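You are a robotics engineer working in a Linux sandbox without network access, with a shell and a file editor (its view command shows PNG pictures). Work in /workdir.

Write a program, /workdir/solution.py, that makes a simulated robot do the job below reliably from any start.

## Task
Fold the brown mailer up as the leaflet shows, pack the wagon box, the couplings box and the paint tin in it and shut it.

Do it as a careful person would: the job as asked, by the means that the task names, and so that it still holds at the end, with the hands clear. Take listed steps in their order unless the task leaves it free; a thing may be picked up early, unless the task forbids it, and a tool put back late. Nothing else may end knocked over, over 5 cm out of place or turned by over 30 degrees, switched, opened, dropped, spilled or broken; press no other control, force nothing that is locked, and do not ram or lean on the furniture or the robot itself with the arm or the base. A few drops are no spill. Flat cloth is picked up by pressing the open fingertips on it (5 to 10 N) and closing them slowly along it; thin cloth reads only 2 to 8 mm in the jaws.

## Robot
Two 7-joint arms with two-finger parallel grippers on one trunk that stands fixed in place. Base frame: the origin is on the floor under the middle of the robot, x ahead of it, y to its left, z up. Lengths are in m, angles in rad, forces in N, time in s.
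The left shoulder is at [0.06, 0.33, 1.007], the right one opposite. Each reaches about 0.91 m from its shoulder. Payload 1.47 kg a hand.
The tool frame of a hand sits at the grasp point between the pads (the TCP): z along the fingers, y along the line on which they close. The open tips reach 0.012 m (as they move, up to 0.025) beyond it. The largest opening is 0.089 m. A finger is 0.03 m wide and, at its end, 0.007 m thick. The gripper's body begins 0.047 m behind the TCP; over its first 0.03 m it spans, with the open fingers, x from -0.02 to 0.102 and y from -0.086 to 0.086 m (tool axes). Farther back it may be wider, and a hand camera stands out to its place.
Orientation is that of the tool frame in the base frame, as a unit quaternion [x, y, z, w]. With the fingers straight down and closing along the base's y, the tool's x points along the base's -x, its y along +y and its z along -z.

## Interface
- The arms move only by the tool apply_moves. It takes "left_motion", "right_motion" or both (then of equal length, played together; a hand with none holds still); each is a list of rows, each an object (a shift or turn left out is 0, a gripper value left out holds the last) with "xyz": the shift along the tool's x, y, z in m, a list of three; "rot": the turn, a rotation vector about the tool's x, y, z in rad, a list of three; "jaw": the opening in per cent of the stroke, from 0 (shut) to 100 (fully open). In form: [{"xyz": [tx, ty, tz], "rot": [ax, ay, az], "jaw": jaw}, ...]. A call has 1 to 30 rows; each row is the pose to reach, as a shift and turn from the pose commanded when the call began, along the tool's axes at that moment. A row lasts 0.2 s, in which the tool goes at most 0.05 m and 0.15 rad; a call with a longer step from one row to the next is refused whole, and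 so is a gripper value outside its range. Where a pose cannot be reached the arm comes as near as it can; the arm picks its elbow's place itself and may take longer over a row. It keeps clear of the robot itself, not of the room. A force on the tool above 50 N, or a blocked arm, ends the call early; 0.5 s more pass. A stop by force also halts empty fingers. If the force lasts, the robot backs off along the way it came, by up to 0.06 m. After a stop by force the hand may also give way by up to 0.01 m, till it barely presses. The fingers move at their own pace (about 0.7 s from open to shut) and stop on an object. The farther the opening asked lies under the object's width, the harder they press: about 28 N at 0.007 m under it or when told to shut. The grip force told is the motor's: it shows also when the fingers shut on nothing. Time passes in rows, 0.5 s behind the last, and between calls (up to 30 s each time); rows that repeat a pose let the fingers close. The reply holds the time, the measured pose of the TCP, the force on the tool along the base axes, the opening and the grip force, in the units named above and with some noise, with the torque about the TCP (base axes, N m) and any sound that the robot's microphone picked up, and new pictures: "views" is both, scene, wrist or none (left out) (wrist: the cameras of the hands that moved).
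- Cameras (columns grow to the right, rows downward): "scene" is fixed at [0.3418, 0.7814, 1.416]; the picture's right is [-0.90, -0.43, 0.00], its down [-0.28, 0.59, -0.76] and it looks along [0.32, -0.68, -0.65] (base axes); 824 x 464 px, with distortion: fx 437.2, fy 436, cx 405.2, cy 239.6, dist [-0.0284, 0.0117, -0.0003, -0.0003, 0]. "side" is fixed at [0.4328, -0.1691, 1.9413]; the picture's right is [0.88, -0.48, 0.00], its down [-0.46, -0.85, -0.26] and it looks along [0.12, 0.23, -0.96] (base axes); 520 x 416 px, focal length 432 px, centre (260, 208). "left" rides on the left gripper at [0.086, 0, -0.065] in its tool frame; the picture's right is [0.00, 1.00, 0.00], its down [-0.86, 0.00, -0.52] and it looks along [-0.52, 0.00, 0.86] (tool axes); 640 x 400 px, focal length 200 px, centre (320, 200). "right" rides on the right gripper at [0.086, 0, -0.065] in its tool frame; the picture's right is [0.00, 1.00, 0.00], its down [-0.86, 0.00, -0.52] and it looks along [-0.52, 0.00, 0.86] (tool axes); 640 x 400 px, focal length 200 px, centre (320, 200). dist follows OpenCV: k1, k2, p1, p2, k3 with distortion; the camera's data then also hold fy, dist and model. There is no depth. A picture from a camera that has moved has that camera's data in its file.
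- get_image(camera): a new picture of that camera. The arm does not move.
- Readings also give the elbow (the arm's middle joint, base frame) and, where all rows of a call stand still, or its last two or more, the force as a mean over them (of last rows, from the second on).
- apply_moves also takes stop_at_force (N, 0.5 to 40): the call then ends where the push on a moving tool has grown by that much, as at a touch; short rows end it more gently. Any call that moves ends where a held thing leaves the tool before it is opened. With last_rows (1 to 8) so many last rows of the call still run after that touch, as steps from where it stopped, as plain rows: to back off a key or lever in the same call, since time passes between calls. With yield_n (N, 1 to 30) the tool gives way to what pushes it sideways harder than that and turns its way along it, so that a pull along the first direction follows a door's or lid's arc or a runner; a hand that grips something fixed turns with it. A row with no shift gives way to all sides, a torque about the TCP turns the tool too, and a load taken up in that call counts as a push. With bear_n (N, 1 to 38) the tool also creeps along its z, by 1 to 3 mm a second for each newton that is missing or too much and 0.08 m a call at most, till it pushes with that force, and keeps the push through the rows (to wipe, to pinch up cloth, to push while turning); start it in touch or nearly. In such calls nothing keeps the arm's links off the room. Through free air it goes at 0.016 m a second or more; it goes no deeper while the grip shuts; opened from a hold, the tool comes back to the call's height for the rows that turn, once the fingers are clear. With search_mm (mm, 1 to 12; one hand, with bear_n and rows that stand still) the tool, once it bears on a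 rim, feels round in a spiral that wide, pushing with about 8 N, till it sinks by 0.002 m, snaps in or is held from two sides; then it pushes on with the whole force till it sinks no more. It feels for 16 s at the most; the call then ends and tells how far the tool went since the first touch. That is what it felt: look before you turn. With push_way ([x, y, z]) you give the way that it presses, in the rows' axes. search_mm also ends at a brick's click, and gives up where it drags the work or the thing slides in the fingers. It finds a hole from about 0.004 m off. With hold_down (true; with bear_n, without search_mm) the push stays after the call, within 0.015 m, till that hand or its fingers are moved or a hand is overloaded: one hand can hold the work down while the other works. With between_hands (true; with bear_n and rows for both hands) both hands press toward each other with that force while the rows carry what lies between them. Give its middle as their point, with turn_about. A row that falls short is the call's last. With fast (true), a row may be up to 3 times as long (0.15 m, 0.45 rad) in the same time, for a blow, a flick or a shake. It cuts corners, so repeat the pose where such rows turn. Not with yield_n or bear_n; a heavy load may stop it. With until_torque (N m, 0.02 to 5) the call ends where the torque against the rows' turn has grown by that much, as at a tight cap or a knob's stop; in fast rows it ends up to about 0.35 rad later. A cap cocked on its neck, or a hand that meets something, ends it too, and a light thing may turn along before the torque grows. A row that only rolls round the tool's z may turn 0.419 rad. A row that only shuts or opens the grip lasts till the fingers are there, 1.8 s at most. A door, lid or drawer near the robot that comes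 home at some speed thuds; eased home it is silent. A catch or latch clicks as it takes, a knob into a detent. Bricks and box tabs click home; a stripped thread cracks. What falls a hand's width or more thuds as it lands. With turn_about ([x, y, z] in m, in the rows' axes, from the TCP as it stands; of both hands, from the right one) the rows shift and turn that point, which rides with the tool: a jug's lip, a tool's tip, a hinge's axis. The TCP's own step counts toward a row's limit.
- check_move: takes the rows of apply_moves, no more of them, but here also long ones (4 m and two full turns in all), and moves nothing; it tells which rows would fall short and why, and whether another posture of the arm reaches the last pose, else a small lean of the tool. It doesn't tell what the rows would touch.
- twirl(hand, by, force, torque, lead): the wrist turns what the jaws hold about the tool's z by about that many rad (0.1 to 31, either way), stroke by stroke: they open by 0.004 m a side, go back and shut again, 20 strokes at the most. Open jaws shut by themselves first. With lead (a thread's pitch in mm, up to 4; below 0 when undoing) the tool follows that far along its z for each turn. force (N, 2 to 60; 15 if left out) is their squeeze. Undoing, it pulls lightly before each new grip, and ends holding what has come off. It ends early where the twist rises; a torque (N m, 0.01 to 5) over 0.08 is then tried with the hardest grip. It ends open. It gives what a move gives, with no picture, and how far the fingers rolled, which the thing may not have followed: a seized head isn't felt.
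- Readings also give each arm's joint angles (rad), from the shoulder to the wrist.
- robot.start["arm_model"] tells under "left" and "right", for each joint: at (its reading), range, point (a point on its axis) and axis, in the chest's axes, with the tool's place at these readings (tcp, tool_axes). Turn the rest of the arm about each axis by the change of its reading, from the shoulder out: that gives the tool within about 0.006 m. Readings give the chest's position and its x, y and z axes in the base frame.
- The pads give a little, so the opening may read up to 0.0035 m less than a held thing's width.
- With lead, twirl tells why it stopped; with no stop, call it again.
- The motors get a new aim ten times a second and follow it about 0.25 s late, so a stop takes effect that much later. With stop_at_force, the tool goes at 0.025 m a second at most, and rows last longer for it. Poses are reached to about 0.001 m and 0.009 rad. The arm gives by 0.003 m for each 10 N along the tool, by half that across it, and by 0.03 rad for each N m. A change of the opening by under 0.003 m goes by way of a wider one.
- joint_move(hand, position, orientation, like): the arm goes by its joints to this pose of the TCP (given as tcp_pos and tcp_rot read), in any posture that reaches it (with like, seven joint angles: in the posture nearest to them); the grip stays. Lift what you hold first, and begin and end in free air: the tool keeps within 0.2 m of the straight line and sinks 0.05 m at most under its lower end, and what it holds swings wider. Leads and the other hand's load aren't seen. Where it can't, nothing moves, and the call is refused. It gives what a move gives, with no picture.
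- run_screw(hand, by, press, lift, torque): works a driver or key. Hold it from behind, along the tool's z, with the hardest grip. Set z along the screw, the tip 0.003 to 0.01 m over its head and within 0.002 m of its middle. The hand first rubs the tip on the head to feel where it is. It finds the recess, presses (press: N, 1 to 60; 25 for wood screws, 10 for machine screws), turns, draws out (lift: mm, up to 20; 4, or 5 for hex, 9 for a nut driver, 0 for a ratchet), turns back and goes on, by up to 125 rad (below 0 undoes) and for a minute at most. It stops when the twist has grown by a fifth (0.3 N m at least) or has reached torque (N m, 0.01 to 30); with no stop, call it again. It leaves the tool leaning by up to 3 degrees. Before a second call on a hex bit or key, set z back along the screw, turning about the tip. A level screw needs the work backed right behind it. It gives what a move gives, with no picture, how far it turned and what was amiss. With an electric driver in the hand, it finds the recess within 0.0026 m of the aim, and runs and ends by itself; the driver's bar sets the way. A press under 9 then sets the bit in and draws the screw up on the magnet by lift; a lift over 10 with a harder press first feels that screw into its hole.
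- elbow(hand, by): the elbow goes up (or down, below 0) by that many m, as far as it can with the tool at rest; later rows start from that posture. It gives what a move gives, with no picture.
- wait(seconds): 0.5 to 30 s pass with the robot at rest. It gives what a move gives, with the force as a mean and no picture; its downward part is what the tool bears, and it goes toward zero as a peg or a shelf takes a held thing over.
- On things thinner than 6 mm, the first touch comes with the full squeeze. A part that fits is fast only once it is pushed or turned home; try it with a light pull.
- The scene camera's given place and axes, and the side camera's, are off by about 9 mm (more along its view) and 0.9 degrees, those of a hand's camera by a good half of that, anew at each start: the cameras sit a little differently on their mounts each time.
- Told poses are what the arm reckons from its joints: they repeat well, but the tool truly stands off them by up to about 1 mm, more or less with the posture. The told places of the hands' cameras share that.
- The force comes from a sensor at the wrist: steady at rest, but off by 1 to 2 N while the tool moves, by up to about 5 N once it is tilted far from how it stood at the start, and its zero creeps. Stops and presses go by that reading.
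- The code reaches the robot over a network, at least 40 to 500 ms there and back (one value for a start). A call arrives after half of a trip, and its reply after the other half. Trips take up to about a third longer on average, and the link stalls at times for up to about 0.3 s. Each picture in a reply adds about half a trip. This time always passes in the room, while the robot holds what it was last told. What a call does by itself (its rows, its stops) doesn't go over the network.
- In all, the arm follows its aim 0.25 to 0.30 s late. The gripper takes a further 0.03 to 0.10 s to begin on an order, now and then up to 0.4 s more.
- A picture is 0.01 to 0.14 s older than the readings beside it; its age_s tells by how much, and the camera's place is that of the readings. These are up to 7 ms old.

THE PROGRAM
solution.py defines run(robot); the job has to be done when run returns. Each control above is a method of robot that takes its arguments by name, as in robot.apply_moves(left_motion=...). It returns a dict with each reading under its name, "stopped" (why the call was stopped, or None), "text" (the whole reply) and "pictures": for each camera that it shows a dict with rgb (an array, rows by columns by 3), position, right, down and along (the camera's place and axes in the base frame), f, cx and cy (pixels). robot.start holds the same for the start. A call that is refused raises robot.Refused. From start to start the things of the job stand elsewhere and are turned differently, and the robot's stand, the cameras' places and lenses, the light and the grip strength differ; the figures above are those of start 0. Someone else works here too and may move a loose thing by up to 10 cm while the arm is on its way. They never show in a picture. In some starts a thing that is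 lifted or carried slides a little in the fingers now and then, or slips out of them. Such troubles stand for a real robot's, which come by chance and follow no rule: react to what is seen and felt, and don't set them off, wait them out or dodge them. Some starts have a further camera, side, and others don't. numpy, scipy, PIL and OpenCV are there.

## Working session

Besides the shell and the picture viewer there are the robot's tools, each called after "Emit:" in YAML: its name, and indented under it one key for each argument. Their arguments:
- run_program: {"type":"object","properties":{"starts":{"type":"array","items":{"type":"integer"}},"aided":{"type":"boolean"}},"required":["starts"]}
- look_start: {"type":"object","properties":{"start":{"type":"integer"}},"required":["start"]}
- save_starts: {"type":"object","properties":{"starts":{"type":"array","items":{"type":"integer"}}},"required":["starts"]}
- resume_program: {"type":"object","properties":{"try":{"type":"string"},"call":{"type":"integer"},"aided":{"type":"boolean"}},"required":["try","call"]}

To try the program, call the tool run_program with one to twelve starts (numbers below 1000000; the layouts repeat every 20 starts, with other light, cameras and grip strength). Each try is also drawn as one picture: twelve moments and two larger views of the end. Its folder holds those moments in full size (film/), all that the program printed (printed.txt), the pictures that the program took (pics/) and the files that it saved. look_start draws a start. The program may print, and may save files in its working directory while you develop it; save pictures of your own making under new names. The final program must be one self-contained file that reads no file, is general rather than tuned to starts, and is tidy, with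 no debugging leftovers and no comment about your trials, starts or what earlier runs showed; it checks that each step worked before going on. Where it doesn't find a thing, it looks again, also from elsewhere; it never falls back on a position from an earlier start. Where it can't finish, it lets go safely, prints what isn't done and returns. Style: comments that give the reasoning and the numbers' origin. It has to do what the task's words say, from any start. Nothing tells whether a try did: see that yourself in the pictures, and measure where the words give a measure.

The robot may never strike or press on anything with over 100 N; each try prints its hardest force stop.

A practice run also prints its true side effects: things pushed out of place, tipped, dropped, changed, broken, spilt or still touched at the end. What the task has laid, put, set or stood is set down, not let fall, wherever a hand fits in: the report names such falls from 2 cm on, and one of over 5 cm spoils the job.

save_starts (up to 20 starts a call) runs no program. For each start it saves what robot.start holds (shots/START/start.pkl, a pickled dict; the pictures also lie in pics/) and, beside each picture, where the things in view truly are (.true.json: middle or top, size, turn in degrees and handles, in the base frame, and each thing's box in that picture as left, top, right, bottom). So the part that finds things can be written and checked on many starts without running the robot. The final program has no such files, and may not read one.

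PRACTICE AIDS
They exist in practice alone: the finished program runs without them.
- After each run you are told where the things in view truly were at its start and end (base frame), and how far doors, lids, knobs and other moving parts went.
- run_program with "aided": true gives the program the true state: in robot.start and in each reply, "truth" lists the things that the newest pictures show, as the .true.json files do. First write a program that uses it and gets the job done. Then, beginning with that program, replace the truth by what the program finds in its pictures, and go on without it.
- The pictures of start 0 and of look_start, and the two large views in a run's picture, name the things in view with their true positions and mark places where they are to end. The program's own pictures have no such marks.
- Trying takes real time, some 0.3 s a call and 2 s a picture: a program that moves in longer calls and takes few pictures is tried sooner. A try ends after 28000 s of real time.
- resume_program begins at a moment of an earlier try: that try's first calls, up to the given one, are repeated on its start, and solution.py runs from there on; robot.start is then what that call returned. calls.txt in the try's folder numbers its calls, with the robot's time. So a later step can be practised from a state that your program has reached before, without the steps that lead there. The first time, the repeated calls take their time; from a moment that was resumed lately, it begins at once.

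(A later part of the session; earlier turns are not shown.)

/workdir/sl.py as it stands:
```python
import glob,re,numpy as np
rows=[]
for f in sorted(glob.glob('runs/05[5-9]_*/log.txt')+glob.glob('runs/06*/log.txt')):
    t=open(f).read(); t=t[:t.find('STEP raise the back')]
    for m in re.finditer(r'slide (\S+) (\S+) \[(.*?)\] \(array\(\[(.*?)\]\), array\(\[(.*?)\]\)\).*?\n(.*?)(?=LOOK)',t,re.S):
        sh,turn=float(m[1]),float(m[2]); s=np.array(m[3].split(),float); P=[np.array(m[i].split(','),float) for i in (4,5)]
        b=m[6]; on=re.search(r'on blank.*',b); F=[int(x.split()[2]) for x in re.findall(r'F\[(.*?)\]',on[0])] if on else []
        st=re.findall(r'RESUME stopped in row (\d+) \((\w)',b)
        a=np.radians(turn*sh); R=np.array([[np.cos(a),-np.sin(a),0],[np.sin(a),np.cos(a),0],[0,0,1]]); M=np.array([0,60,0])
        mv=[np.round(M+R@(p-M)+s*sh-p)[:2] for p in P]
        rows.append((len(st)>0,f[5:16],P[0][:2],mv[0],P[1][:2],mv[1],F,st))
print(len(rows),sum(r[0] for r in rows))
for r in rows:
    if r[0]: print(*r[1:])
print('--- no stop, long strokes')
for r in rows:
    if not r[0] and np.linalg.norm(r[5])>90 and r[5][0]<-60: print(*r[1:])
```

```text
truly, parts that move: brown mailer left outer wall turns from 90 (shut) to 0 (open) degrees: -0 at the start, -0 to 90.4 on the way, 89.5 at the end; brown mailer back wall turns from 90 (shut) to 0 (open) degrees: -0 at the start, -0 to 130.4 on the way, 89 at the end; brown mailer front wall turns from 90 (shut) to 0 (open) degrees: 0 at the start, 0 to 132.7 on the way, 86.7 at the end; brown mailer left back ear turns from 90 (shut) to 0 (open) degrees: 0 at the start, 0 to 147.2 on the way, 89.5 at the end; brown mailer left wall top turns from 90 (shut) to 0 (open) degrees: 0 at the start, 0 to 90.4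 on the way, 90.1 at the end; brown mailer left front ear turns from 90 (shut) to 0 (open) degrees: -0 at the start, -0 to 151 on the way, 89.5 at the end; brown mailer left inner wall turns from 90 (shut) to 0 (open) degrees: 0 at the start, 0 to 110.1 on the way, 89.2 at the end; brown mailer right outer wall turns from 90 (shut) to 0 (open) degrees: -0 at the start, -0.1 to 90.4 on the way, 89.5 at the end
Broke off: stopped in row 5 (right hand): the force on the tool passed its limit at 50 N (the readings are from after the stop); the commanded pose is now the measured one
The mailer is folded, packed and shut.

start 105: the program ran to its end; ended at 766 s after 340 calls; force stops 0; side effects: none; picture: runs/064_start105/film.png
truly, at the start (base frame, m): brown mailer middle [0.348, 0.133, 0.741], turned -110.0 degrees; wagon box middle [0.413, -0.11, 0.761], turned -2.0 degrees; brown mailer inside top [0.352, 0.132, 0.743], turned -110.0 degrees; couplings box middle [0.415, -0.191, 0.756], turned -13.0 degrees; paint tin middle [0.387, -0.264, 0.761], turned -6.0 degrees; brown mailer left back ear middle [0.467, 0.212, 0.741], turned to 0.0 degrees (shut 90.0, open 0.0); brown mailer back wall middle [0.43, 0.103, 0.741], turned to -0.0 degrees (shut 90.0, open 0.0); brown mailer left outer wall middle [0.39, 0.25, 0.741], turned to -0.0 degrees (shut 90.0, open 0.0); brown mailer left wall top middle [0.401, 0.281, 0.741], turned to 0.0 degrees (shut 90.0, open 0.0); brown mailer left lid wing middle [0.546, 0.173, 0.741], turned to 0.0 degrees (shut 90.0, open 0.0); brown mailer lid middle [0.51, 0.075, 0.741], turned to -0.0 degrees (shut 90.0, open 0.0); brown mailer left inner wall middle [0.412, 0.313, 0.741], turned to 0.0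 degrees (shut 90.0, open 0.0); brown mailer left front ear middle [0.306, 0.27, 0.741], turned to -0.0 degrees (shut 90.0, open 0.0); brown mailer front wall middle [0.266, 0.162, 0.741], turned to 0.0 degrees (shut 90.0, open 0.0); goods board middle [0.405, -0.185, 0.743], turned -6.0 degrees; brown mailer right back ear middle [0.39, -0.004, 0.741], turned to 0.0 degrees (shut 90.0, open 0.0)
truly, at the end (base frame, m): brown mailer middle [0.403, 0.139, 0.741], turned -88.0 degrees; wagon box middle [0.383, 0.16, 0.758], turned 91.0 degrees; brown mailer inside top [0.407, 0.139, 0.743], turned -88.0 degrees; couplings box middle [0.429, 0.162, 0.753], turned 91.0 degrees; paint tin middle [0.403, 0.085, 0.758], turned 73.0 degrees; brown mailer right wall top middle [0.406, 0.049, 0.802], turned to 93.7 degrees (shut 90.0, open 0.0); brown mailer left wall top middle [0.4, 0.229, 0.802], turned to 94.5 degrees (shut 90.0, open 0.0); goods board middle [0.412, -0.185, 0.743], turned -9.0 degrees; brown mailer right outer wall middle [0.406, 0.045, 0.772], turned to 89.6 degrees (shut 90.0, open 0.0); brown mailer left back ear middle [0.431, 0.23, 0.77], turned to 89.5 degrees (shut 90.0, open 0.0); brown mailer right lid wing middle [0.407, 0.056, 0.778], turned to 89.0 degrees (shut 90.0, open 0.0); brown mailer left outer wall middle [0.4, 0.232, 0.772], turned to 89.6 degrees (shut 90.0, open 0.0); brown mailer right back ear middle [0.437, 0.05, 0.77], turned to 89.5 degrees (shut 90.0, open 0.0); brown mailer right inner wall middle [0.406, 0.052, 0.772], turned to 85.7 degrees (shut 90.0, open 0.0); brown mailer left lid wing middle [0.401, 0.221, 0.778], turned to 89.0 degrees (shut 90.0, open 0.0); brown mailer right front ear middle [0.373, 0.048, 0.771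], turned to 89.5 degrees (shut 90.0, open 0.0)
truly, parts that move: brown mailer left back ear turns from 90 (shut) to 0 (open) degrees: 0 at the start, 0 to 146.2 on the way, 89.5 at the end; brown mailer back wall turns from 90 (shut) to 0 (open) degrees: -0 at the start, -0 to 130.7 on the way, 90.7 at the end; brown mailer left outer wall turns from 90 (shut) to 0 (open) degrees: -0 at the start, -0 to 90.4 on the way, 89.6 at the end; brown mailer left wall top turns from 90 (shut) to 0 (open) degrees: 0 at the start, 0 to 99 on the way, 94.5 at the end; brown mailer left lid wing turns from 90 (shut) to 0 (open) degrees: 0 at the start, 0 to 112 on the way, 89 at the end; brown mailer lid turns from 90 (shut) to 0 (open) degrees: -0 at the start, -53.2 to 91.7 on the way, 91.7 at the end; brown mailer left inner wall turns from 90 (shut) to 0 (open) degrees: 0 at the start, 0 to 108.4 on the way, 84.8 at the end; brown mailer left front ear turns from 90 (shut) to 0 (open) degrees: -0 at the start, -0.7 to 151.7 on the way, 89.5 at the end
The mailer is folded, packed and shut.

start 108: the program ran to its end; ended at 765 s after 341 calls; force stops 0; side effects: none; picture: runs/064_start108/film.png
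truly, at the start (base frame, m): brown mailer middle [0.356, 0.154, 0.741], turned -118.0 degrees; wagon box middle [0.468, -0.232, 0.761], turned -124.0 degrees; brown mailer inside top [0.359, 0.152, 0.743], turned -118.0 degrees; couplings box middle [0.398, -0.191, 0.756], turned -135.0 degrees; paint tin middle [0.351, -0.129, 0.761], turned -128.0 degrees; brown mailer back wall middle [0.433, 0.113, 0.741], turned to -0.0 degrees (shut 90.0, open 0.0); brown mailer left back ear middle [0.485, 0.216, 0.741], turned to 0.0 degrees (shut 90.0, open 0.0); brown mailer left outer wall middle [0.413, 0.264, 0.741], turned to -0.0 degrees (shut 90.0, open 0.0); brown mailer lid middle [0.509, 0.074, 0.741], turned to -0.0 degrees (shut 90.0, open 0.0); brown mailer left wall top middle [0.429, 0.294, 0.741], turned to 0.0 degrees (shut 90.0, open 0.0); brown mailer left lid wing middle [0.557, 0.166, 0.741], turned to 0.0 degrees (shut 90.0, open 0.0); brown mailer front wall middle [0.279, 0.194, 0.741], turned to 0.0 degrees (shut 90.0, open 0.0); brown mailer left inner wall middle [0.444, 0.323, 0.741], turned to 0.0 degrees (shut 90.0, open 0.0); brown mailer left front ear middle [0.333, 0.295, 0.741], turned to -0.0 degrees (shut 90.0, open 0.0); brown mailer right back ear middle [0.378, 0.012, 0.741], turned to 0.0 degrees (shut 90.0, open 0.0); brown mailer right outer wall middle [0.298, 0.044, 0.741], turned to -0.0 degrees (shut 90.0, open 0.0)
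truly, at the end (base frame, m): brown mailer middle [0.396, 0.132, 0.741], turned -90.0 degrees; brown mailer inside top [0.4, 0.132, 0.743], turned -90.0 degrees; couplings box middle [0.421, 0.153, 0.753], turned 90.0 degrees; paint tin middle [0.396, 0.08, 0.758], turned -71.0 degrees; brown mailer right wall top middle [0.396, 0.042, 0.803], turned to 87.6 degrees (shut 90.0, open 0.0); brown mailer left wall top middle [0.395, 0.223, 0.803], turned to 88.8 degrees (shut 90.0, open 0.0); goods board middle [0.408, -0.186, 0.743], turned -128.0 degrees; brown mailer right outer wall middle [0.396, 0.039, 0.772], turned to 89.5 degrees (shut 90.0, open 0.0); brown mailer right back ear middle [0.43, 0.042, 0.772], turned to 89.5 degrees (shut 90.0, open 0.0); brown mailer right lid wing middle [0.402, 0.05, 0.778], turned to 89.0 degrees (shut 90.0, open 0.0); brown mailer right inner wall middle [0.396, 0.046, 0.773], turned to 91.7 degrees (shut 90.0, open 0.0); brown mailer left outer wall middle [0.395, 0.226, 0.772], turned to 89.5 degrees (shut 90.0, open 0.0); brown mailer left lid wing middle [0.401, 0.215, 0.778], turned to 89.0 degrees (shut 90.0, open 0.0); brown mailer right front ear middle [0.362, 0.042, 0.773], turned to 89.4 degrees (shut 90.0, open 0.0); brown mailer left inner wall middle [0.395, 0.219, 0.773], turned to 90.5 degrees (shut 90.0, open 0.0); brown mailer left front ear middle [0.36, 0.222, 0.773], turned to 89.4 degrees (shut 90.0, open 0.0)
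truly, parts that move: brown mailer back wall turns from 90 (shut) to 0 (open) degrees: -0 at the start, -0 to 129.5 on the way, 86.2 at the end; brown mailer left back ear turns from 90 (shut) to 0 (open) degrees: 0 at the start, 0 to 146.4 on the way, 89.5 at the end; brown mailer left outer wall turns from 90 (shut) to 0 (open) degrees: -0 at the start, -0 to 90.4 on the way, 89.5 at the end; brown mailer lid turns from 90 (shut) to 0 (open) degrees: -0 at the start, -53 to 95.2 on the way, 95.2 at the end; brown mailer left wall top turns from 90 (shut) to 0 (open) degrees: 0 at the start, 0 to 89.6 on the way, 88.8 at the end; brown mailer left lid wing turns from 90 (shut) to 0 (open) degrees: 0 at the start, 0 to 112.1 on the way, 89 at the end; brown mailer front wall turns from 90 (shut) to 0 (open) degrees: 0 at the start, 0 to 134.4 on the way, 84 at the end; brown mailer left inner wall turns from 90 (shut) to 0 (open) degrees: 0 at the start, -0.1 to 109.6 on the way, 90.5 at the end
The mailer is folded, packed and shut.

start 110: the program ran to its end; ended at 724 s after 345 calls; force stops 1, the hardest at 50 N; side effects: none; picture: runs/064_start110/film.png
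truly, at the start (base frame, m): brown mailer middle [0.342, 0.046, 0.741], turned -111.0 degrees; wagon box middle [0.491, -0.269, 0.761], turned 100.0 degrees; brown mailer inside top [0.346, 0.044, 0.743], turned -111.0 degrees; couplings box middle [0.569, -0.25, 0.756], turned 89.0 degrees; paint tin middle [0.646, -0.262, 0.761], turned 96.0 degrees; brown mailer right inner wall middle [0.273, -0.132, 0.741], turned to 0.0 degrees (shut 90.0, open 0.0); brown mailer right wall top middle [0.285, -0.101, 0.741], turned to 0.0 degrees (shut 90.0, open 0.0); brown mailer left back ear middle [0.464, 0.121, 0.741], turned to 0.0 degrees (shut 90.0, open 0.0); brown mailer right back ear middle [0.38, -0.093, 0.741], turned to 0.0 degrees (shut 90.0, open 0.0); brown mailer left outer wall middle [0.388, 0.161, 0.741], turned to -0.0 degrees (shut 90.0, open 0.0); brown mailer right outer wall middle [0.297, -0.07, 0.741], turned to -0.0 degrees (shut 90.0, open 0.0); brown mailer left wall top middle [0.4, 0.193, 0.741], turned to 0.0 degrees (shut 90.0, open 0.0); brown mailer left lid wing middle [0.542, 0.08, 0.741], turned to 0.0 degrees (shut 90.0, open 0.0); brown mailer back wall middle [0.424, 0.014, 0.741], turned to -0.0 degrees (shut 90.0, open 0.0); brown mailer left inner wall middle [0.412, 0.224, 0.741], turned to 0.0 degrees (shut 90.0, open 0.0); brown mailer lid middle [0.503, -0.017, 0.741], turned to -0.0 degrees (shut 90.0, open 0.0)
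truly, at the end (base frame, m): brown mailer middle [0.406, 0.128, 0.741], turned -88.0 degrees; wagon box middle [0.384, 0.152, 0.758], turned -89.0 degrees; brown mailer inside top [0.41, 0.128, 0.743], turned -88.0 degrees; couplings box middle [0.431, 0.152, 0.753], turned -89.0 degrees; paint tin middle [0.405, 0.077, 0.758], turned -179.0 degrees; brown mailer right wall top middle [0.409, 0.037, 0.802], turned to 91.8 degrees (shut 90.0, open 0.0); brown mailer left wall top middle [0.403, 0.218, 0.802], turned to 93.2 degrees (shut 90.0, open 0.0); brown mailer right outer wall middle [0.409, 0.034, 0.772], turned to 89.5 degrees (shut 90.0, open 0.0); brown mailer right lid wing middle [0.411, 0.045, 0.778], turned to 89.0 degrees (shut 90.0, open 0.0); brown mailer left back ear middle [0.435, 0.219, 0.771], turned to 89.5 degrees (shut 90.0, open 0.0); brown mailer right inner wall middle [0.409, 0.041, 0.772], turned to 87.5 degrees (shut 90.0, open 0.0); brown mailer left outer wall middle [0.403, 0.221, 0.772], turned to 89.5 degrees (shut 90.0, open 0.0); brown mailer right front ear middle [0.376, 0.036, 0.772], turned to 89.5 degrees (shut 90.0, open 0.0); brown mailer left lid wing middle [0.406, 0.21, 0.778], turned to 89.0 degrees (shut 90.0, open 0.0); brown mailer left inner wall middle [0.403, 0.214, 0.772], turned to 86.2 degrees (shut 90.0, open 0.0); brown mailer left front ear middle [0.37, 0.217, 0.772], turned to 89.5 degrees (shut 90.0, open 0.0)
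truly, parts that move: brown mailer right inner wall turns from 90 (shut) to 0 (open) degrees: 0 at the start, 0 to 109.3 on the way, 87.5 at the end; brown mailer right wall top turns from 90 (shut) to 0 (open) degrees: 0 at the start, 0 to 98.6 on the way, 91.8 at the end; brown mailer left back ear turns from 90 (shut) to 0 (open) degrees: 0 at the start, 0 to 145.8 on the way, 89.5 at the end; brown mailer right back ear turns from 90 (shut) to 0 (open) degrees: 0 at the start, 0 to 146 on the way, 89.5 at the end; brown mailer left outer wall turns from 90 (shut) to 0 (open) degrees: -0 at the start, -0.1 to 90.4 on the way, 89.5 at the end; brown mailer right outer wall turns from 90 (shut) to 0 (open) degrees: -0 at the start, -0.1 to 90.2 on the way, 89.5 at the end; brown mailer left wall top turns from 90 (shut) to 0 (open) degrees: 0 at the start, 0 to 98 on the way, 93.2 at the end; brown mailer left lid wing turns from 90 (shut) to 0 (open) degrees: 0 at the start, 0 to 110.3 on the way, 89 at the end
The mailer is folded, packed and shut.

start 112: the program ran to its end; ended at 748 s after 361 calls; force stops 1, the hardest at 50 N; side effects: none; picture: runs/064_start112/film.png
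truly, at the start (base frame, m): brown mailer middle [0.374, 0.158, 0.741], turned -105.0 degrees; wagon box middle [0.585, -0.089, 0.761], turned 19.0 degrees; brown mailer inside top [0.378, 0.157, 0.743], turned -105.0 degrees; couplings box middle [0.615, -0.164, 0.756], turned 8.0 degrees; paint tin middle [0.615, -0.242, 0.761], turned 15.0 degrees; goods board middle [0.604, -0.162, 0.743], turned 15.0 degrees; brown mailer left outer wall middle [0.407, 0.278, 0.741], turned to -0.0 degrees (shut 90.0, open 0.0); brown mailer left back ear middle [0.487, 0.246, 0.741], turned to 0.0 degrees (shut 90.0, open 0.0); brown mailer back wall middle [0.458, 0.135, 0.741], turned to -0.0 degrees (shut 90.0, open 0.0); brown mailer left wall top middle [0.416, 0.31, 0.741], turned to 0.0 degrees (shut 90.0, open 0.0); brown mailer left front ear middle [0.322, 0.292, 0.741], turned to -0.0 degrees (shut 90.0, open 0.0); brown mailer front wall middle [0.291, 0.181, 0.741], turned to 0.0 degrees (shut 90.0, open 0.0); brown mailer left inner wall middle [0.425, 0.343, 0.741], turned to 0.0 degrees (shut 90.0, open 0.0); brown mailer left lid wing middle [0.569, 0.213, 0.741], turned to 0.0 degrees (shut 90.0, open 0.0); brown mailer lid middle [0.541, 0.113, 0.741], turned to -0.0 degrees (shut 90.0, open 0.0); brown mailer right back ear middle [0.426, 0.025, 0.741], turned to 0.0 degrees (shut 90.0, open 0.0)
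truly, at the end (base frame, m): brown mailer middle [0.406, 0.161, 0.741], turned -89.0 degrees; wagon box middle [0.388, 0.184, 0.758], turned 91.0 degrees; brown mailer inside top [0.41, 0.161, 0.743], turned -89.0 degrees; couplings box middle [0.435, 0.185, 0.753], turned 91.0 degrees; paint tin middle [0.407, 0.11, 0.758], turned 97.0 degrees; brown mailer right wall top middle [0.408, 0.071, 0.802], turned to 91.5 degrees (shut 90.0, open 0.0); brown mailer left wall top middle [0.405, 0.252, 0.802], turned to 92.8 degrees (shut 90.0, open 0.0); brown mailer right outer wall middle [0.408, 0.068, 0.772], turned to 89.5 degrees (shut 90.0, open 0.0); brown mailer right lid wing middle [0.41, 0.079, 0.778], turned to 89.0 degrees (shut 90.0, open 0.0); brown mailer left back ear middle [0.437, 0.252, 0.771], turned to 89.5 degrees (shut 90.0, open 0.0); brown mailer right back ear middle [0.44, 0.072, 0.771], turned to 89.5 degrees (shut 90.0, open 0.0); brown mailer left outer wall middle [0.405, 0.255, 0.772], turned to 89.5 degrees (shut 90.0, open 0.0); brown mailer right inner wall middle [0.408, 0.075, 0.772], turned to 87.8 degrees (shut 90.0, open 0.0); brown mailer left lid wing middle [0.408, 0.244, 0.778], turned to 89.0 degrees (shut 90.0, open 0.0); brown mailer right front ear middle [0.375, 0.071, 0.772], turned to 89.5 degrees (shut 90.0, open 0.0); brown mailer left inner wall middle [0.405, 0.248, 0.772], turned to 86.5 degrees (shut 90.0, open 0.0)
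truly, parts that move: brown mailer left outer wall turns from 90 (shut) to 0 (open) degrees: -0 at the start, -0 to 90.4 on the way, 89.5 at the end; brown mailer left back ear turns from 90 (shut) to 0 (open) degrees: 0 at the start, 0 to 146.7 on the way, 89.5 at the end; brown mailer back wall turns from 90 (shut) to 0 (open) degrees: -0 at the start, -0 to 131.1 on the way, 89.5 at the end; brown mailer left wall top turns from 90 (shut) to 0 (open) degrees: 0 at the start, 0 to 99.1 on the way, 92.8 at the end; brown mailer left front ear turns from 90 (shut) to 0 (open) degrees: -0 at the start, -0.7 to 147.6 on the way, 89.5 at the end; brown mailer front wall turns from 90 (shut) to 0 (open) degrees: 0 at the start, 0 to 134.6 on the way, 86.6 at the end; brown mailer left inner wall turns from 90 (shut) to 0 (open) degrees: 0 at the start, 0 to 108.1 on the way, 86.5 at the end; brown mailer left lid wing turns from 90 (shut) to 0 (open) degrees: 0 at the start, 0 to 112.8 on the way, 89 at the end
The mailer is folded, packed and shut.

start 117: the program ran to its end; ended at 761 s after 384 calls; force stops 5, the hardest at 50 N; side effects: none; picture: runs/064_start117/film.png
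truly, at the start (base frame, m): brown mailer middle [0.363, 0.113, 0.741], turned -57.0 degrees; wagon box middle [0.628, -0.256, 0.761], turned -147.0 degrees; brown mailer inside top [0.367, 0.116, 0.743], turned -57.0 degrees; couplings box middle [0.58, -0.191, 0.756], turned -158.0 degrees; paint tin middle [0.562, -0.115, 0.761], turned -151.0 degrees; brown mailer back wall middle [0.436, 0.161, 0.741], turned to -0.0 degrees (shut 90.0, open 0.0); brown mailer lid middle [0.507, 0.208, 0.741], turned to -0.0 degrees (shut 90.0, open 0.0); brown mailer left back ear middle [0.372, 0.256, 0.741], turned to 0.0 degrees (shut 90.0, open 0.0); brown mailer right back ear middle [0.498, 0.064, 0.741], turned to 0.0 degrees (shut 90.0, open 0.0); brown mailer left lid wing middle [0.451, 0.296, 0.741], turned to 0.0 degrees (shut 90.0, open 0.0); brown mailer right lid wing middle [0.565, 0.121, 0.741], turned to 0.0 degrees (shut 90.0, open 0.0); brown mailer left outer wall middle [0.295, 0.217, 0.741], turned to -0.0 degrees (shut 90.0, open 0.0); brown mailer right inner wall middle [0.468, -0.046, 0.741], turned to 0.0 degrees (shut 90.0, open 0.0); brown mailer right outer wall middle [0.431, 0.01, 0.741], turned to -0.0 degrees (shut 90.0, open 0.0); goods board middle [0.592, -0.19, 0.743], turned -151.0 degrees; brown mailer tuck flap middle [0.576, 0.253, 0.741], turned to -0.0 degrees (shut 90.0, open 0.0)
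truly, at the end (base frame, m): brown mailer middle [0.408, 0.133, 0.741], turned -87.0 degrees; wagon box middle [0.39, 0.154, 0.758], turned -87.0 degrees; brown mailer inside top [0.412, 0.133, 0.743], turned -87.0 degrees; couplings box middle [0.434, 0.154, 0.753], turned 91.0 degrees; paint tin middle [0.414, 0.081, 0.758], turned -97.0 degrees; brown mailer right wall top middle [0.413, 0.043, 0.803], turned to 89.3 degrees (shut 90.0, open 0.0); brown mailer left wall top middle [0.404, 0.223, 0.802], turned to 90.7 degrees (shut 90.0, open 0.0); brown mailer right outer wall middle [0.413, 0.039, 0.772], turned to 89.5 degrees (shut 90.0, open 0.0); brown mailer left back ear middle [0.437, 0.224, 0.772], turned to 89.5 degrees (shut 90.0, open 0.0); brown mailer right lid wing middle [0.416, 0.051, 0.778], turned to 89.0 degrees (shut 90.0, open 0.0); brown mailer right back ear middle [0.445, 0.044, 0.772], turned to 89.5 degrees (shut 90.0, open 0.0); brown mailer right inner wall middle [0.413, 0.047, 0.773], turned to 90.0 degrees (shut 90.0, open 0.0); brown mailer left outer wall middle [0.404, 0.226, 0.772], turned to 89.5 degrees (shut 90.0, open 0.0); brown mailer left lid wing middle [0.408, 0.215, 0.778], turned to 89.0 degrees (shut 90.0, open 0.0); brown mailer right front ear middle [0.378, 0.041, 0.773], turned to 89.4 degrees (shut 90.0, open 0.0); brown mailer left inner wall middle [0.404, 0.219, 0.772], turned to 88.6 degrees (shut 90.0, open 0.0)
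truly, parts that move: brown mailer back wall turns from 90 (shut) to 0 (open) degrees: -0 at the start, -0 to 130.5 on the way, 87.9 at the end; brown mailer lid turns from 90 (shut) to 0 (open) degrees: -0 at the start, -52.7 to 93.7 on the way, 93.7 at the end; brown mailer left back ear turns from 90 (shut) to 0 (open) degrees: 0 at the start, 0 to 147.1 on the way, 89.5 at the end; brown mailer right back ear turns from 90 (shut) to 0 (open) degrees: 0 at the start, 0 to 144.4 on the way, 89.5 at the end; brown mailer left lid wing turns from 90 (shut) to 0 (open) degrees: 0 at the start, 0 to 114.1 on the way, 89 at the end; brown mailer right lid wing turns from 90 (shut) to 0 (open) degrees: 0 at the start, 0 to 110.9 on the way, 89 at the end; brown mailer left outer wall turns from 90 (shut) to 0 (open) degrees: -0 at the start, -0 to 90.4 on the way, 89.5 at the end; brown mailer right inner wall turns from 90 (shut) to 0 (open) degrees: 0 at the start, 0 to 108.6 on the way, 90 at the end
Broke off: stopped in row 5 (right hand): the force on the tool passed its limit at 50 N (the readings are from after the stop); the commanded pose is now the measured one
Broke off: the paint tin is not in the jaws
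The mailer is folded, packed and shut.

start 119: the program ran to its end; ended at 720 s after 340 calls; force stops 0; side effects: none; picture: runs/064_start119/film.png
truly, at the start (base frame, m): brown mailer middle [0.435, 0.173, 0.741], turned -114.0 degrees; wagon box middle [0.574, -0.288, 0.761], turned 117.0 degrees; brown mailer inside top [0.439, 0.171, 0.743], turned -114.0 degrees; couplings box middle [0.643, -0.247, 0.756], turned 106.0 degrees; paint tin middle [0.72, -0.235, 0.761], turned 113.0 degrees; brown mailer front wall middle [0.355, 0.208, 0.741], turned to 0.0 degrees (shut 90.0, open 0.0); brown mailer back wall middle [0.515, 0.138, 0.741], turned to -0.0 degrees (shut 90.0, open 0.0); brown mailer right outer wall middle [0.385, 0.059, 0.741], turned to -0.0 degrees (shut 90.0, open 0.0); brown mailer left outer wall middle [0.485, 0.286, 0.741], turned to -0.0 degrees (shut 90.0, open 0.0); brown mailer right front ear middle [0.31, 0.102, 0.741], turned to -0.0 degrees (shut 90.0, open 0.0); brown mailer left front ear middle [0.403, 0.313, 0.741], turned to -0.0 degrees (shut 90.0, open 0.0); brown mailer right back ear middle [0.467, 0.033, 0.741], turned to 0.0 degrees (shut 90.0, open 0.0); brown mailer left back ear middle [0.56, 0.244, 0.741], turned to 0.0 degrees (shut 90.0, open 0.0); brown mailer right wall top middle [0.371, 0.028, 0.741], turned to 0.0 degrees (shut 90.0, open 0.0); brown mailer left wall top middle [0.498, 0.317, 0.741], turned to 0.0 degrees (shut 90.0, open 0.0); brown mailer lid middle [0.593, 0.104, 0.741], turned to -0.0 degrees (shut 90.0, open 0.0)
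truly, at the end (base frame, m): brown mailer middle [0.397, 0.128, 0.741], turned -89.0 degrees; wagon box middle [0.378, 0.15, 0.758], turned -90.0 degrees; brown mailer inside top [0.401, 0.128, 0.743], turned -89.0 degrees; couplings box middle [0.422, 0.151, 0.753], turned -90.0 degrees; paint tin middle [0.399, 0.076, 0.758], turned -163.0 degrees; brown mailer right wall top middle [0.398, 0.038, 0.802], turned to 91.0 degrees (shut 90.0, open 0.0); brown mailer left wall top middle [0.396, 0.218, 0.802], turned to 92.8 degrees (shut 90.0, open 0.0); brown mailer right outer wall middle [0.398, 0.035, 0.772], turned to 89.5 degrees (shut 90.0, open 0.0); brown mailer right lid wing middle [0.399, 0.046, 0.778], turned to 89.0 degrees (shut 90.0, open 0.0); brown mailer right back ear middle [0.429, 0.038, 0.77], turned to 89.5 degrees (shut 90.0, open 0.0); brown mailer left back ear middle [0.427, 0.219, 0.77], turned to 89.5 degrees (shut 90.0, open 0.0); brown mailer left outer wall middle [0.396, 0.222, 0.772], turned to 89.5 degrees (shut 90.0, open 0.0); brown mailer right inner wall middle [0.398, 0.042, 0.772], turned to 88.3 degrees (shut 90.0, open 0.0); brown mailer left lid wing middle [0.397, 0.211, 0.778], turned to 89.0 degrees (shut 90.0, open 0.0); brown mailer left inner wall middle [0.396, 0.215, 0.772], turned to 86.5 degrees (shut 90.0, open 0.0); brown mailer left front ear middle [0.363, 0.218, 0.772], turned to 89.5 degrees (shut 90.0, open 0.0)
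truly, parts that move: brown mailer front wall turns from 90 (shut) to 0 (open) degrees: 0 at the start, 0 to 134.1 on the way, 86.7 at the end; brown mailer back wall turns from 90 (shut) to 0 (open) degrees: -0 at the start, -0 to 132.1 on the way, 90.8 at the end; brown mailer right outer wall turns from 90 (shut) to 0 (open) degrees: -0 at the start, -0.1 to 90.4 on the way, 89.5 at the end; brown mailer left outer wall turns from 90 (shut) to 0 (open) degrees: -0 at the start, -0 to 90.4 on the way, 89.5 at the end; brown mailer right front ear turns from 90 (shut) to 0 (open) degrees: -0 at the start, -0 to 148.2 on the way, 89.5 at the end; brown mailer left front ear turns from 90 (shut) to 0 (open) degrees: -0 at the start, -0 to 150.2 on the way, 89.5 at the end; brown mailer right back ear turns from 90 (shut) to 0 (open) degrees: 0 at the start, 0 to 144.7 on the way, 89.5 at the end; brown mailer left back ear turns from 90 (shut) to 0 (open) degrees: 0 at the start, 0 to 147.6 on the way, 89.5 at the end
The mailer is folded, packed and shut.

start 107: the program ran to its end; ended at 688 s after 342 calls; force stops 0; side effects: none; picture: runs/064_start107/film.png
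truly, at the start (base frame, m): brown mailer middle [0.361, 0.179, 0.741], turned -74.0 degrees; wagon box middle [0.565, -0.185, 0.761], turned 157.0 degrees; brown mailer inside top [0.365, 0.18, 0.743], turned -74.0 degrees; couplings box middle [0.592, -0.109, 0.756], turned 146.0 degrees; paint tin middle [0.643, -0.051, 0.761], turned 153.0 degrees; brown mailer back wall middle [0.445, 0.202, 0.741], turned to -0.0 degrees (shut 90.0, open 0.0); brown mailer right inner wall middle [0.413, -0.005, 0.741], turned to 0.0 degrees (shut 90.0, open 0.0); brown mailer left back ear middle [0.412, 0.312, 0.741], turned to 0.0 degrees (shut 90.0, open 0.0); brown mailer lid middle [0.527, 0.226, 0.741], turned to -0.0 degrees (shut 90.0, open 0.0); goods board middle [0.599, -0.118, 0.743], turned 153.0 degrees; brown mailer right back ear middle [0.475, 0.091, 0.741], turned to 0.0 degrees (shut 90.0, open 0.0); brown mailer left outer wall middle [0.327, 0.298, 0.741], turned to -0.0 degrees (shut 90.0, open 0.0); brown mailer right wall top middle [0.404, 0.027, 0.741], turned to 0.0 degrees (shut 90.0, open 0.0); brown mailer right outer wall middle [0.395, 0.059, 0.741], turned to -0.0 degrees (shut 90.0, open 0.0); brown mailer front wall middle [0.278, 0.155, 0.741], turned to 0.0 degrees (shut 90.0, open 0.0); brown mailer left lid wing middle [0.499, 0.326, 0.741], turned to 0.0 degrees (shut 90.0, open 0.0)
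truly, at the end (base frame, m): brown mailer middle [0.388, 0.138, 0.741], turned -92.0 degrees; wagon box middle [0.371, 0.16, 0.758], turned -92.0 degrees; brown mailer inside top [0.392, 0.138, 0.743], turned -92.0 degrees; couplings box middle [0.418, 0.16, 0.753], turned -92.0 degrees; paint tin middle [0.388, 0.084, 0.758], turned -143.0 degrees; brown mailer right wall top middle [0.385, 0.048, 0.803], turned to 85.3 degrees (shut 90.0, open 0.0); brown mailer left wall top middle [0.39, 0.228, 0.803], turned to 86.5 degrees (shut 90.0, open 0.0); brown mailer right back ear middle [0.419, 0.047, 0.773], turned to 89.5 degrees (shut 90.0, open 0.0); brown mailer right outer wall middle [0.385, 0.045, 0.772], turned to 89.5 degrees (shut 90.0, open 0.0); brown mailer right lid wing middle [0.392, 0.056, 0.778], turned to 89.0 degrees (shut 90.0, open 0.0); brown mailer left back ear middle [0.424, 0.227, 0.773], turned to 89.4 degrees (shut 90.0, open 0.0); brown mailer right inner wall middle [0.385, 0.052, 0.773], turned to 94.0 degrees (shut 90.0, open 0.0); brown mailer left outer wall middle [0.39, 0.232, 0.772], turned to 89.5 degrees (shut 90.0, open 0.0); brown mailer left lid wing middle [0.397, 0.22, 0.778], turned to 89.0 degrees (shut 90.0, open 0.0); brown mailer right front ear middle [0.35, 0.049, 0.773], turned to 89.4 degrees (shut 90.0, open 0.0); brown mailer left inner wall middle [0.39, 0.225, 0.773], turned to 92.8 degrees (shut 90.0, open 0.0)
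truly, parts that move: brown mailer back wall turns from 90 (shut) to 0 (open) degrees: -0 at the start, -0 to 131.8 on the way, 85.4 at the end; brown mailer right inner wall turns from 90 (shut) to 0 (open) degrees: 0 at the start, 0 to 105.4 on the way, 94 at the end; brown mailer left back ear turns from 90 (shut) to 0 (open) degrees: 0 at the start, 0 to 148.2 on the way, 89.4 at the end; brown mailer lid turns from 90 (shut) to 0 (open) degrees: -0 at the start, -52.6 to 97 on the way, 97 at the end; brown mailer right back ear turns from 90 (shut) to 0 (open) degrees: 0 at the start, 0 to 145.1 on the way, 89.5 at the end; brown mailer left outer wall turns from 90 (shut) to 0 (open) degrees: -0 at the start, -0 to 90.3 on the way, 89.5 at the end; brown mailer right wall top turns from 90 (shut) to 0 (open) degrees: 0 at the start, 0 to 98.8 on the way, 85.3 at the end; brown mailer right outer wall turns from 90 (shut) to 0 (open) degrees: -0 at the start, -0.1 to 90.4 on the way, 89.5 at the end
The mailer is folded, packed and shut.

start 100: the program ran to its end; ended at 835 s after 369 calls; force stops 0; side effects: none; picture: runs/064_start100/film.png
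truly, at the start (base frame, m): brown mailer middle [0.564, 0.236, 0.741], turned -76.0 degrees; wagon box middle [0.673, -0.213, 0.761], turned 163.0 degrees; brown mailer inside top [0.568, 0.237, 0.743], turned -76.0 degrees; couplings box middle [0.693, -0.135, 0.756], turned 151.0 degrees; paint tin middle [0.739, -0.072, 0.761], turned 158.0 degrees; brown mailer front wall middle [0.48, 0.216, 0.741], turned to 0.0 degrees (shut 90.0, open 0.0); brown mailer left front ear middle [0.454, 0.328, 0.741], turned to -0.0 degrees (shut 90.0, open 0.0); brown mailer right front ear middle [0.508, 0.105, 0.741], turned to -0.0 degrees (shut 90.0, open 0.0); brown mailer right inner wall middle [0.609, 0.051, 0.741], turned to 0.0 degrees (shut 90.0, open 0.0); brown mailer left outer wall middle [0.535, 0.357, 0.741], turned to -0.0 degrees (shut 90.0, open 0.0); brown mailer right outer wall middle [0.593, 0.116, 0.741], turned to -0.0 degrees (shut 90.0, open 0.0); goods board middle [0.7, -0.143, 0.743], turned 158.0 degrees; brown mailer right wall top middle [0.601, 0.083, 0.741], turned to 0.0 degrees (shut 90.0, open 0.0); brown mailer left wall top middle [0.527, 0.39, 0.741], turned to 0.0 degrees (shut 90.0, open 0.0); brown mailer left inner wall middle [0.519, 0.422, 0.741], turned to 0.0 degrees (shut 90.0, open 0.0); brown mailer back wall middle [0.649, 0.257, 0.741], turned to -0.0 degrees (shut 90.0, open 0.0)
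truly, at the end (base frame, m): brown mailer middle [0.426, 0.13, 0.741], turned -90.0 degrees; wagon box middle [0.405, 0.15, 0.758], turned -90.0 degrees; brown mailer inside top [0.43, 0.13, 0.743], turned -90.0 degrees; couplings box middle [0.451, 0.151, 0.753], turned -90.0 degrees; paint tin middle [0.425, 0.076, 0.758], turned -134.0 degrees; brown mailer right wall top middle [0.427, 0.039, 0.802], turned to 91.0 degrees (shut 90.0, open 0.0); brown mailer left wall top middle [0.426, 0.22, 0.802], turned to 92.4 degrees (shut 90.0, open 0.0); brown mailer right outer wall middle [0.427, 0.036, 0.772], turned to 89.5 degrees (shut 90.0, open 0.0); brown mailer right lid wing middle [0.428, 0.047, 0.778], turned to 89.0 degrees (shut 90.0, open 0.0); brown mailer right back ear middle [0.458, 0.04, 0.77], turned to 89.5 degrees (shut 90.0, open 0.0); brown mailer left back ear middle [0.457, 0.22, 0.77], turned to 89.5 degrees (shut 90.0, open 0.0); brown mailer left outer wall middle [0.426, 0.223, 0.772], turned to 89.5 degrees (shut 90.0, open 0.0); brown mailer right inner wall middle [0.427, 0.043, 0.772], turned to 88.3 degrees (shut 90.0, open 0.0); brown mailer left lid wing middle [0.426, 0.212, 0.778], turned to 89.0 degrees (shut 90.0, open 0.0); brown mailer left inner wall middle [0.426, 0.216, 0.772], turned to 87.0 degrees (shut 90.0, open 0.0); brown mailer right front ear middle [0.394, 0.039, 0.772], turned to 89.5 degrees (shut 90.0, open 0.0)
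truly, parts that move: brown mailer front wall turns from 90 (shut) to 0 (open) degrees: 0 at the start, -1 to 134.7 on the way, 86.2 at the end; brown mailer left front ear turns from 90 (shut) to 0 (open) degrees: -0 at the start, -0.9 to 147.4 on the way, 89.5 at the end; brown mailer right front ear turns from 90 (shut) to 0 (open) degrees: -0 at the start, -0.9 to 150.5 on the way, 89.5 at the end; brown mailer right inner wall turns from 90 (shut) to 0 (open) degrees: 0 at the start, 0 to 108 on the way, 88.3 at the end; brown mailer left outer wall turns from 90 (shut) to 0 (open) degrees: -0 at the start, -0 to 90.4 on the way, 89.5 at the end; brown mailer right outer wall turns from 90 (shut) to 0 (open) degrees: -0 at the start, -0.1 to 90.4 on the way, 89.5 at the end; brown mailer right wall top turns from 90 (shut) to 0 (open) degrees: 0 at the start, 0 to 99.3 on the way, 91 at the end; brown mailer left wall top turns from 90 (shut) to 0 (open) degrees: 0 at the start, 0 to 99.2 on the way, 92.4 at the end
Broke off: the couplings box is not in the jaws
The mailer is folded, packed and shut.

start 118: the program ran to its end; ended at 774 s after 349 calls; force stops 0; side effects: none; picture: runs/064_start118/film.png
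truly, at the start (base frame, m): brown mailer middle [0.548, 0.24, 0.741], turned -66.0 degrees; wagon box middle [0.561, -0.234, 0.761], turned 109.0 degrees; brown mailer inside top [0.552, 0.242, 0.743], turned -66.0 degrees; couplings box middle [0.636, -0.204, 0.756], turned 98.0 degrees; paint tin middle [0.713, -0.205, 0.761], turned 105.0 degrees; brown mailer front wall middle [0.469, 0.204, 0.741], turned to 0.0 degrees (shut 90.0, open 0.0); brown mailer right front ear middle [0.518, 0.1, 0.741], turned to -0.0 degrees (shut 90.0, open 0.0); brown mailer left front ear middle [0.423, 0.309, 0.741], turned to -0.0 degrees (shut 90.0, open 0.0); brown mailer right outer wall middle [0.6, 0.127, 0.741], turned to -0.0 degrees (shut 90.0, open 0.0); brown mailer left outer wall middle [0.497, 0.353, 0.741], turned to -0.0 degrees (shut 90.0, open 0.0); brown mailer right wall top middle [0.614, 0.097, 0.741], turned to 0.0 degrees (shut 90.0, open 0.0); brown mailer left wall top middle [0.483, 0.384, 0.741], turned to 0.0 degrees (shut 90.0, open 0.0); brown mailer right inner wall middle [0.627, 0.066, 0.741], turned to 0.0 degrees (shut 90.0, open 0.0); brown mailer back wall middle [0.628, 0.276, 0.741], turned to -0.0 degrees (shut 90.0, open 0.0); brown mailer right back ear middle [0.674, 0.171, 0.741], turned to 0.0 degrees (shut 90.0, open 0.0); brown mailer left inner wall middle [0.469, 0.414, 0.741], turned to 0.0 degrees (shut 90.0, open 0.0)
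truly, at the end (base frame, m): brown mailer middle [0.41, 0.131, 0.741], turned -90.0 degrees; wagon box middle [0.387, 0.156, 0.758], turned -91.0 degrees; couplings box middle [0.429, 0.153, 0.753], turned -91.0 degrees; paint tin middle [0.407, 0.08, 0.758], turned -177.0 degrees; brown mailer right wall top middle [0.41, 0.041, 0.803], turned to 82.3 degrees (shut 90.0, open 0.0); brown mailer left wall top middle [0.41, 0.222, 0.803], turned to 83.9 degrees (shut 90.0, open 0.0); brown mailer right back ear middle [0.444, 0.041, 0.773], turned to 89.5 degrees (shut 90.0, open 0.0); brown mailer right outer wall middle [0.41, 0.038, 0.772], turned to 89.5 degrees (shut 90.0, open 0.0); brown mailer right lid wing middle [0.417, 0.049, 0.778], turned to 89.0 degrees (shut 90.0, open 0.0); brown mailer right inner wall middle [0.41, 0.045, 0.773], turned to 97.0 degrees (shut 90.0, open 0.0); brown mailer left back ear middle [0.444, 0.222, 0.773], turned to 89.4 degrees (shut 90.0, open 0.0); brown mailer right front ear middle [0.375, 0.041, 0.773], turned to 89.4 degrees (shut 90.0, open 0.0); brown mailer left outer wall middle [0.41, 0.225, 0.772], turned to 89.5 degrees (shut 90.0, open 0.0); brown mailer left lid wing middle [0.417, 0.214, 0.778], turned to 89.0 degrees (shut 90.0, open 0.0); brown mailer left inner wall middle [0.41, 0.218, 0.773], turned to 95.4 degrees (shut 90.0, open 0.0); brown mailer left front ear middle [0.375, 0.222, 0.773], turned to 89.4 degrees (shut 90.0, open 0.0)
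truly, parts that move: brown mailer front wall turns from 90 (shut) to 0 (open) degrees: 0 at the start, -0.4 to 132.6 on the way, 83.5 at the end; brown mailer right front ear turns from 90 (shut) to 0 (open) degrees: -0 at the start, -0 to 153 on the way, 89.4 at the end; brown mailer left front ear turns from 90 (shut) to 0 (open) degrees: -0 at the start, -0 to 149.5 on the way, 89.4 at the end; brown mailer right outer wall turns from 90 (shut) to 0 (open) degrees: -0 at the start, -0.1 to 90.4 on the way, 89.5 at the end; brown mailer left outer wall turns from 90 (shut) to 0 (open) degrees: -0 at the start, -0 to 90.4 on the way, 89.5 at the end; brown mailer right wall top turns from 90 (shut) to 0 (open) degrees: 0 at the start, 0 to 83.6 on the way, 82.3 at the end; brown mailer left wall top turns from 90 (shut) to 0 (open) degrees: 0 at the start, 0 to 84.5 on the way, 83.9 at the end; brown mailer right inner wall turns from 90 (shut) to 0 (open) degrees: 0 at the start, 0 to 110 on the way, 97 at the end
The mailer is folded, packed and shut.
```

```bash
cd /workdir && ./ls_ 064 && python3 sl.py | sed -n '/^064/p' ; for s in 103 104 110 112 117; do echo "== $s"; ./lg 064 start$s | grep -B2 -A1 "RESUME.*limit" | cut -c1-210 | head -24; done
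```

```text
start100 lbo8 pg5T -> sl
start103 lbo7!!Tf rfw2 pg4 -> sl
start104 lbo7!!!!Tf llsw! pg4 -> sl
start105 lbo6 rfw2 pg4 -> sl
start107 lbo6 rfw2 pg4 -> sl
start108 lbo6 rfw2 pg4 -> sl
start109 lbo15 rfw2 pg4 -> sl
start110 lbo6! rfw2 pg4 -> sl
start112 lbo6 rfw3! pg4 -> sl
start117 lbo8!!!Tf! rfw2! pg5T -> sl
start118 lbo8 pg4 -> sl
start119 lbo7 pg4 -> sl
064_start10 [-124.    0.] [-151.   98.] [ 55. 172.] [-109.   38.] [15, 8] [('7', 'l'), ('5', 'l')]
064_start10 [-124.    0.] [-93. 130.] [ 55. -87.] [-189.   36.] [13, 7] [('3', 'r'), ('6', 'r'), ('7', 'r'), ('5', 'r')]
064_start11 [-124.    0.] [-122.  -91.] [ 55. 172.] [-241.  -22.] [10, 10] [('11', 'l')]
064_start11 [-124.    0.] [-23. 155.] [ 55. -87.] [-153.   49.] [12, 6] [('2', 'r'), ('6', 'l'), ('5', 'r')]
064_start11 [-124.    0.] [-24.  60.] [ 55. -87.] [-96. -21.] [8, 6] [('6', 'r')]
064_start10 [-124.    0.] [-59. -59.] [ 55. 172.] [-168.    8.] [12, 6] []
064_start10 [-124.    0.] [  2. -75.] [ 55. 172.] [-160.    1.] [6, 6] []
064_start10 [ 55. -87.] [135. 205.] [ 55. 172.] [-117.    3.] [5, 5] []
064_start11 [-124.    0.] [-34. -30.] [ 55. 172.] [-117.   26.] [11, 7] []
== 103
slide 1 -16.898470454723792 [-139.2 59.3 0] (array([-124., 0., 0]), array([55., 172., 0])) 39.46201309154179
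on blank t=34 L e[1 1 5] F[-4 -3 15] w0 R e[-1 1 5] F[1 -1 8] w0 | M[-2 0 2] 0 0
RESUME stopped in row 7 (left hand): the force on the tool passed its limit a 1
RESUME stopped in row 5 (left hand): the force on the tool passed its limit a 0
TROUBLE stopped in row 5 (left hand): the force on the tool passed its limit at 50 N (the readings are from after the stop)
== 104
slide 1 -39.337489993548175 [-83.4 37.5 0] (array([-124., 0., 0]), array([55., -87., 0])) 9.022611780671781
on blank t=31 L e[1 1 5] F[-3 -1 13] w0 R e[-1 2 5] F[-1 0 7] w0 | M[0 1 3] 0 0
RESUME stopped in row 3 (right hand): the force on the tool passed its limit 5
RESUME stopped in row 6 (right hand): the force on the tool passed its limit 3
RESUME stopped in row 7 (right hand): the force on the tool passed its limit 0
RESUME stopped in row 5 (right hand): the force on the tool passed its limit 0
TROUBLE stopped in row 5 (right hand): the force on the tool passed its limit at 50 N (the readings are from after the stop)
--
low0 t=473 L e[1 0 2] F[-2 -1 4] w33 R e[-5 4 13] F[1 0 17] w0 | fw=87 lbe=90 lfe=90 liw=65 low=90 lwt=90 rbe=89 rfe=90 riw=96 row=90 rwt=84 M[0 0 2] 0 0
low t=474 L e[1 -1 -1] F[-1 1 -5] w15 R e[-5 3 13] F[1 -1 17] w0 | fw=87 lbe=89 lfe=90 liw=102 low=89 lwt=72 rbe=89 rfe=90 riw=96 row=90 rwt=84 M[0 0 3] 0 1
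RESUME stopped in row 1 (right hand): the force on the tool passed its limit 3
pinch t=477 L e[1 0 7] F[1 -8 21] w9 R e[-4 3 13] F[1 0 17] w0 | fw=87 lbe=90 lfe=90 liw=109 low=90 lwt=72 rbe=89 rfe=90 riw=96 row=90 rwt=84 M[2 0 2] 0 0
== 110
slide 1 31.981272488001935 [-173 -34.5 0] (array([-124., 0., 0]), array([55., 172., 0])) 44.09269392187008
on blank t=28 L e[0 1 4] F[-1 -3 10] w0 R e[-2 0 4] F[1 -2 10] w0 | M[-1 0 2] 0 0
RESUME stopped in row 11 (left hand): the force on the tool passed its limit 1
slid t=32 L e[1 4 4] F[4 2 11] w0 R e[1 3 5] F[3 0 10] w0 | M[-133 -16 3] 22 0
== 112
(3, 19) t=132 L e[1 11 15] F[2 8 25] w0 R e[0 -10 -4] F[1 -12 0] w45 | bw=68 l=12 M[0 0 1] 0 0
(12, 22) t=134 L e[1 11 15] F[2 8 25] w0 R e[0 -11 -4] F[0 -13 -1] w45 | bw=68 fw=9 l=12 M[0 1 1] 0 0
RESUME stopped in row 2 (left hand): the force on the tool passed its limit a 0
(25, 23) t=136 L e[1 11 15] F[0 7 28] w0 | bw=67 l=12 M[0 4 1] 1 0
== 117
slide 1 -49.706147337532144 [-21.3 39.1 0] (array([-124., 0., 0]), array([55., -87., 0])) 9.022611780671753
on blank t=26 L e[0 0 3] F[-2 -2 12] w0 R e[-1 1 3] F[2 -1 6] w0 | M[-1 1 0] 0 0
RESUME stopped in row 2 (right hand): the force on the tool passed its limit 6
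RESUME stopped in row 6 (left hand): the force on the tool passed its limit a 3
RESUME stopped in row 5 (right hand): the force on the tool passed its limit 2
TROUBLE stopped in row 5 (right hand): the force on the tool passed its limit at 50 N (the readings are from after the stop)
--
slide 1 -31.61979228410911 [-10.7 -14.3 0] (array([-124., 0., 0]), array([55., -87., 0])) 9.02261178067181
on blank t=44 L e[1 0 3] F[0 -2 8] w0 R e[-1 1 3] F[1 -1 6] w0 | M[-1 1 0] 0 0
RESUME stopped in row 6 (right hand): the force on the tool passed its limit 0
slid t=46 L e[2 1 3] F[1 -4 11] w0 | M[-22 37 0] -10 0
--
off t=162 L e[0 10 15] F[3 4 25] w0 R e[1 1 0] F[0 0 2] w42 | bw=67 fw=4 l=12 M[-2 1 1] 0 0
in t=164 L e[0 10 15] F[2 5 25] w0 R e[0 -12 -1] F[5 -16 5] w44 | bw=67 fw=34 l=12 M[-2 1 1] 0 0
RESUME stopped in row 2 (left hand): the force on the tool passed its limit a 9
over t=168 L e[-1 12 15] F[0 8 29] w0 R e[-4 -1 5] F[-1 -2 3] w14 | bw=64 fw=127 l=12 M[-3 4 1] 1 0
```

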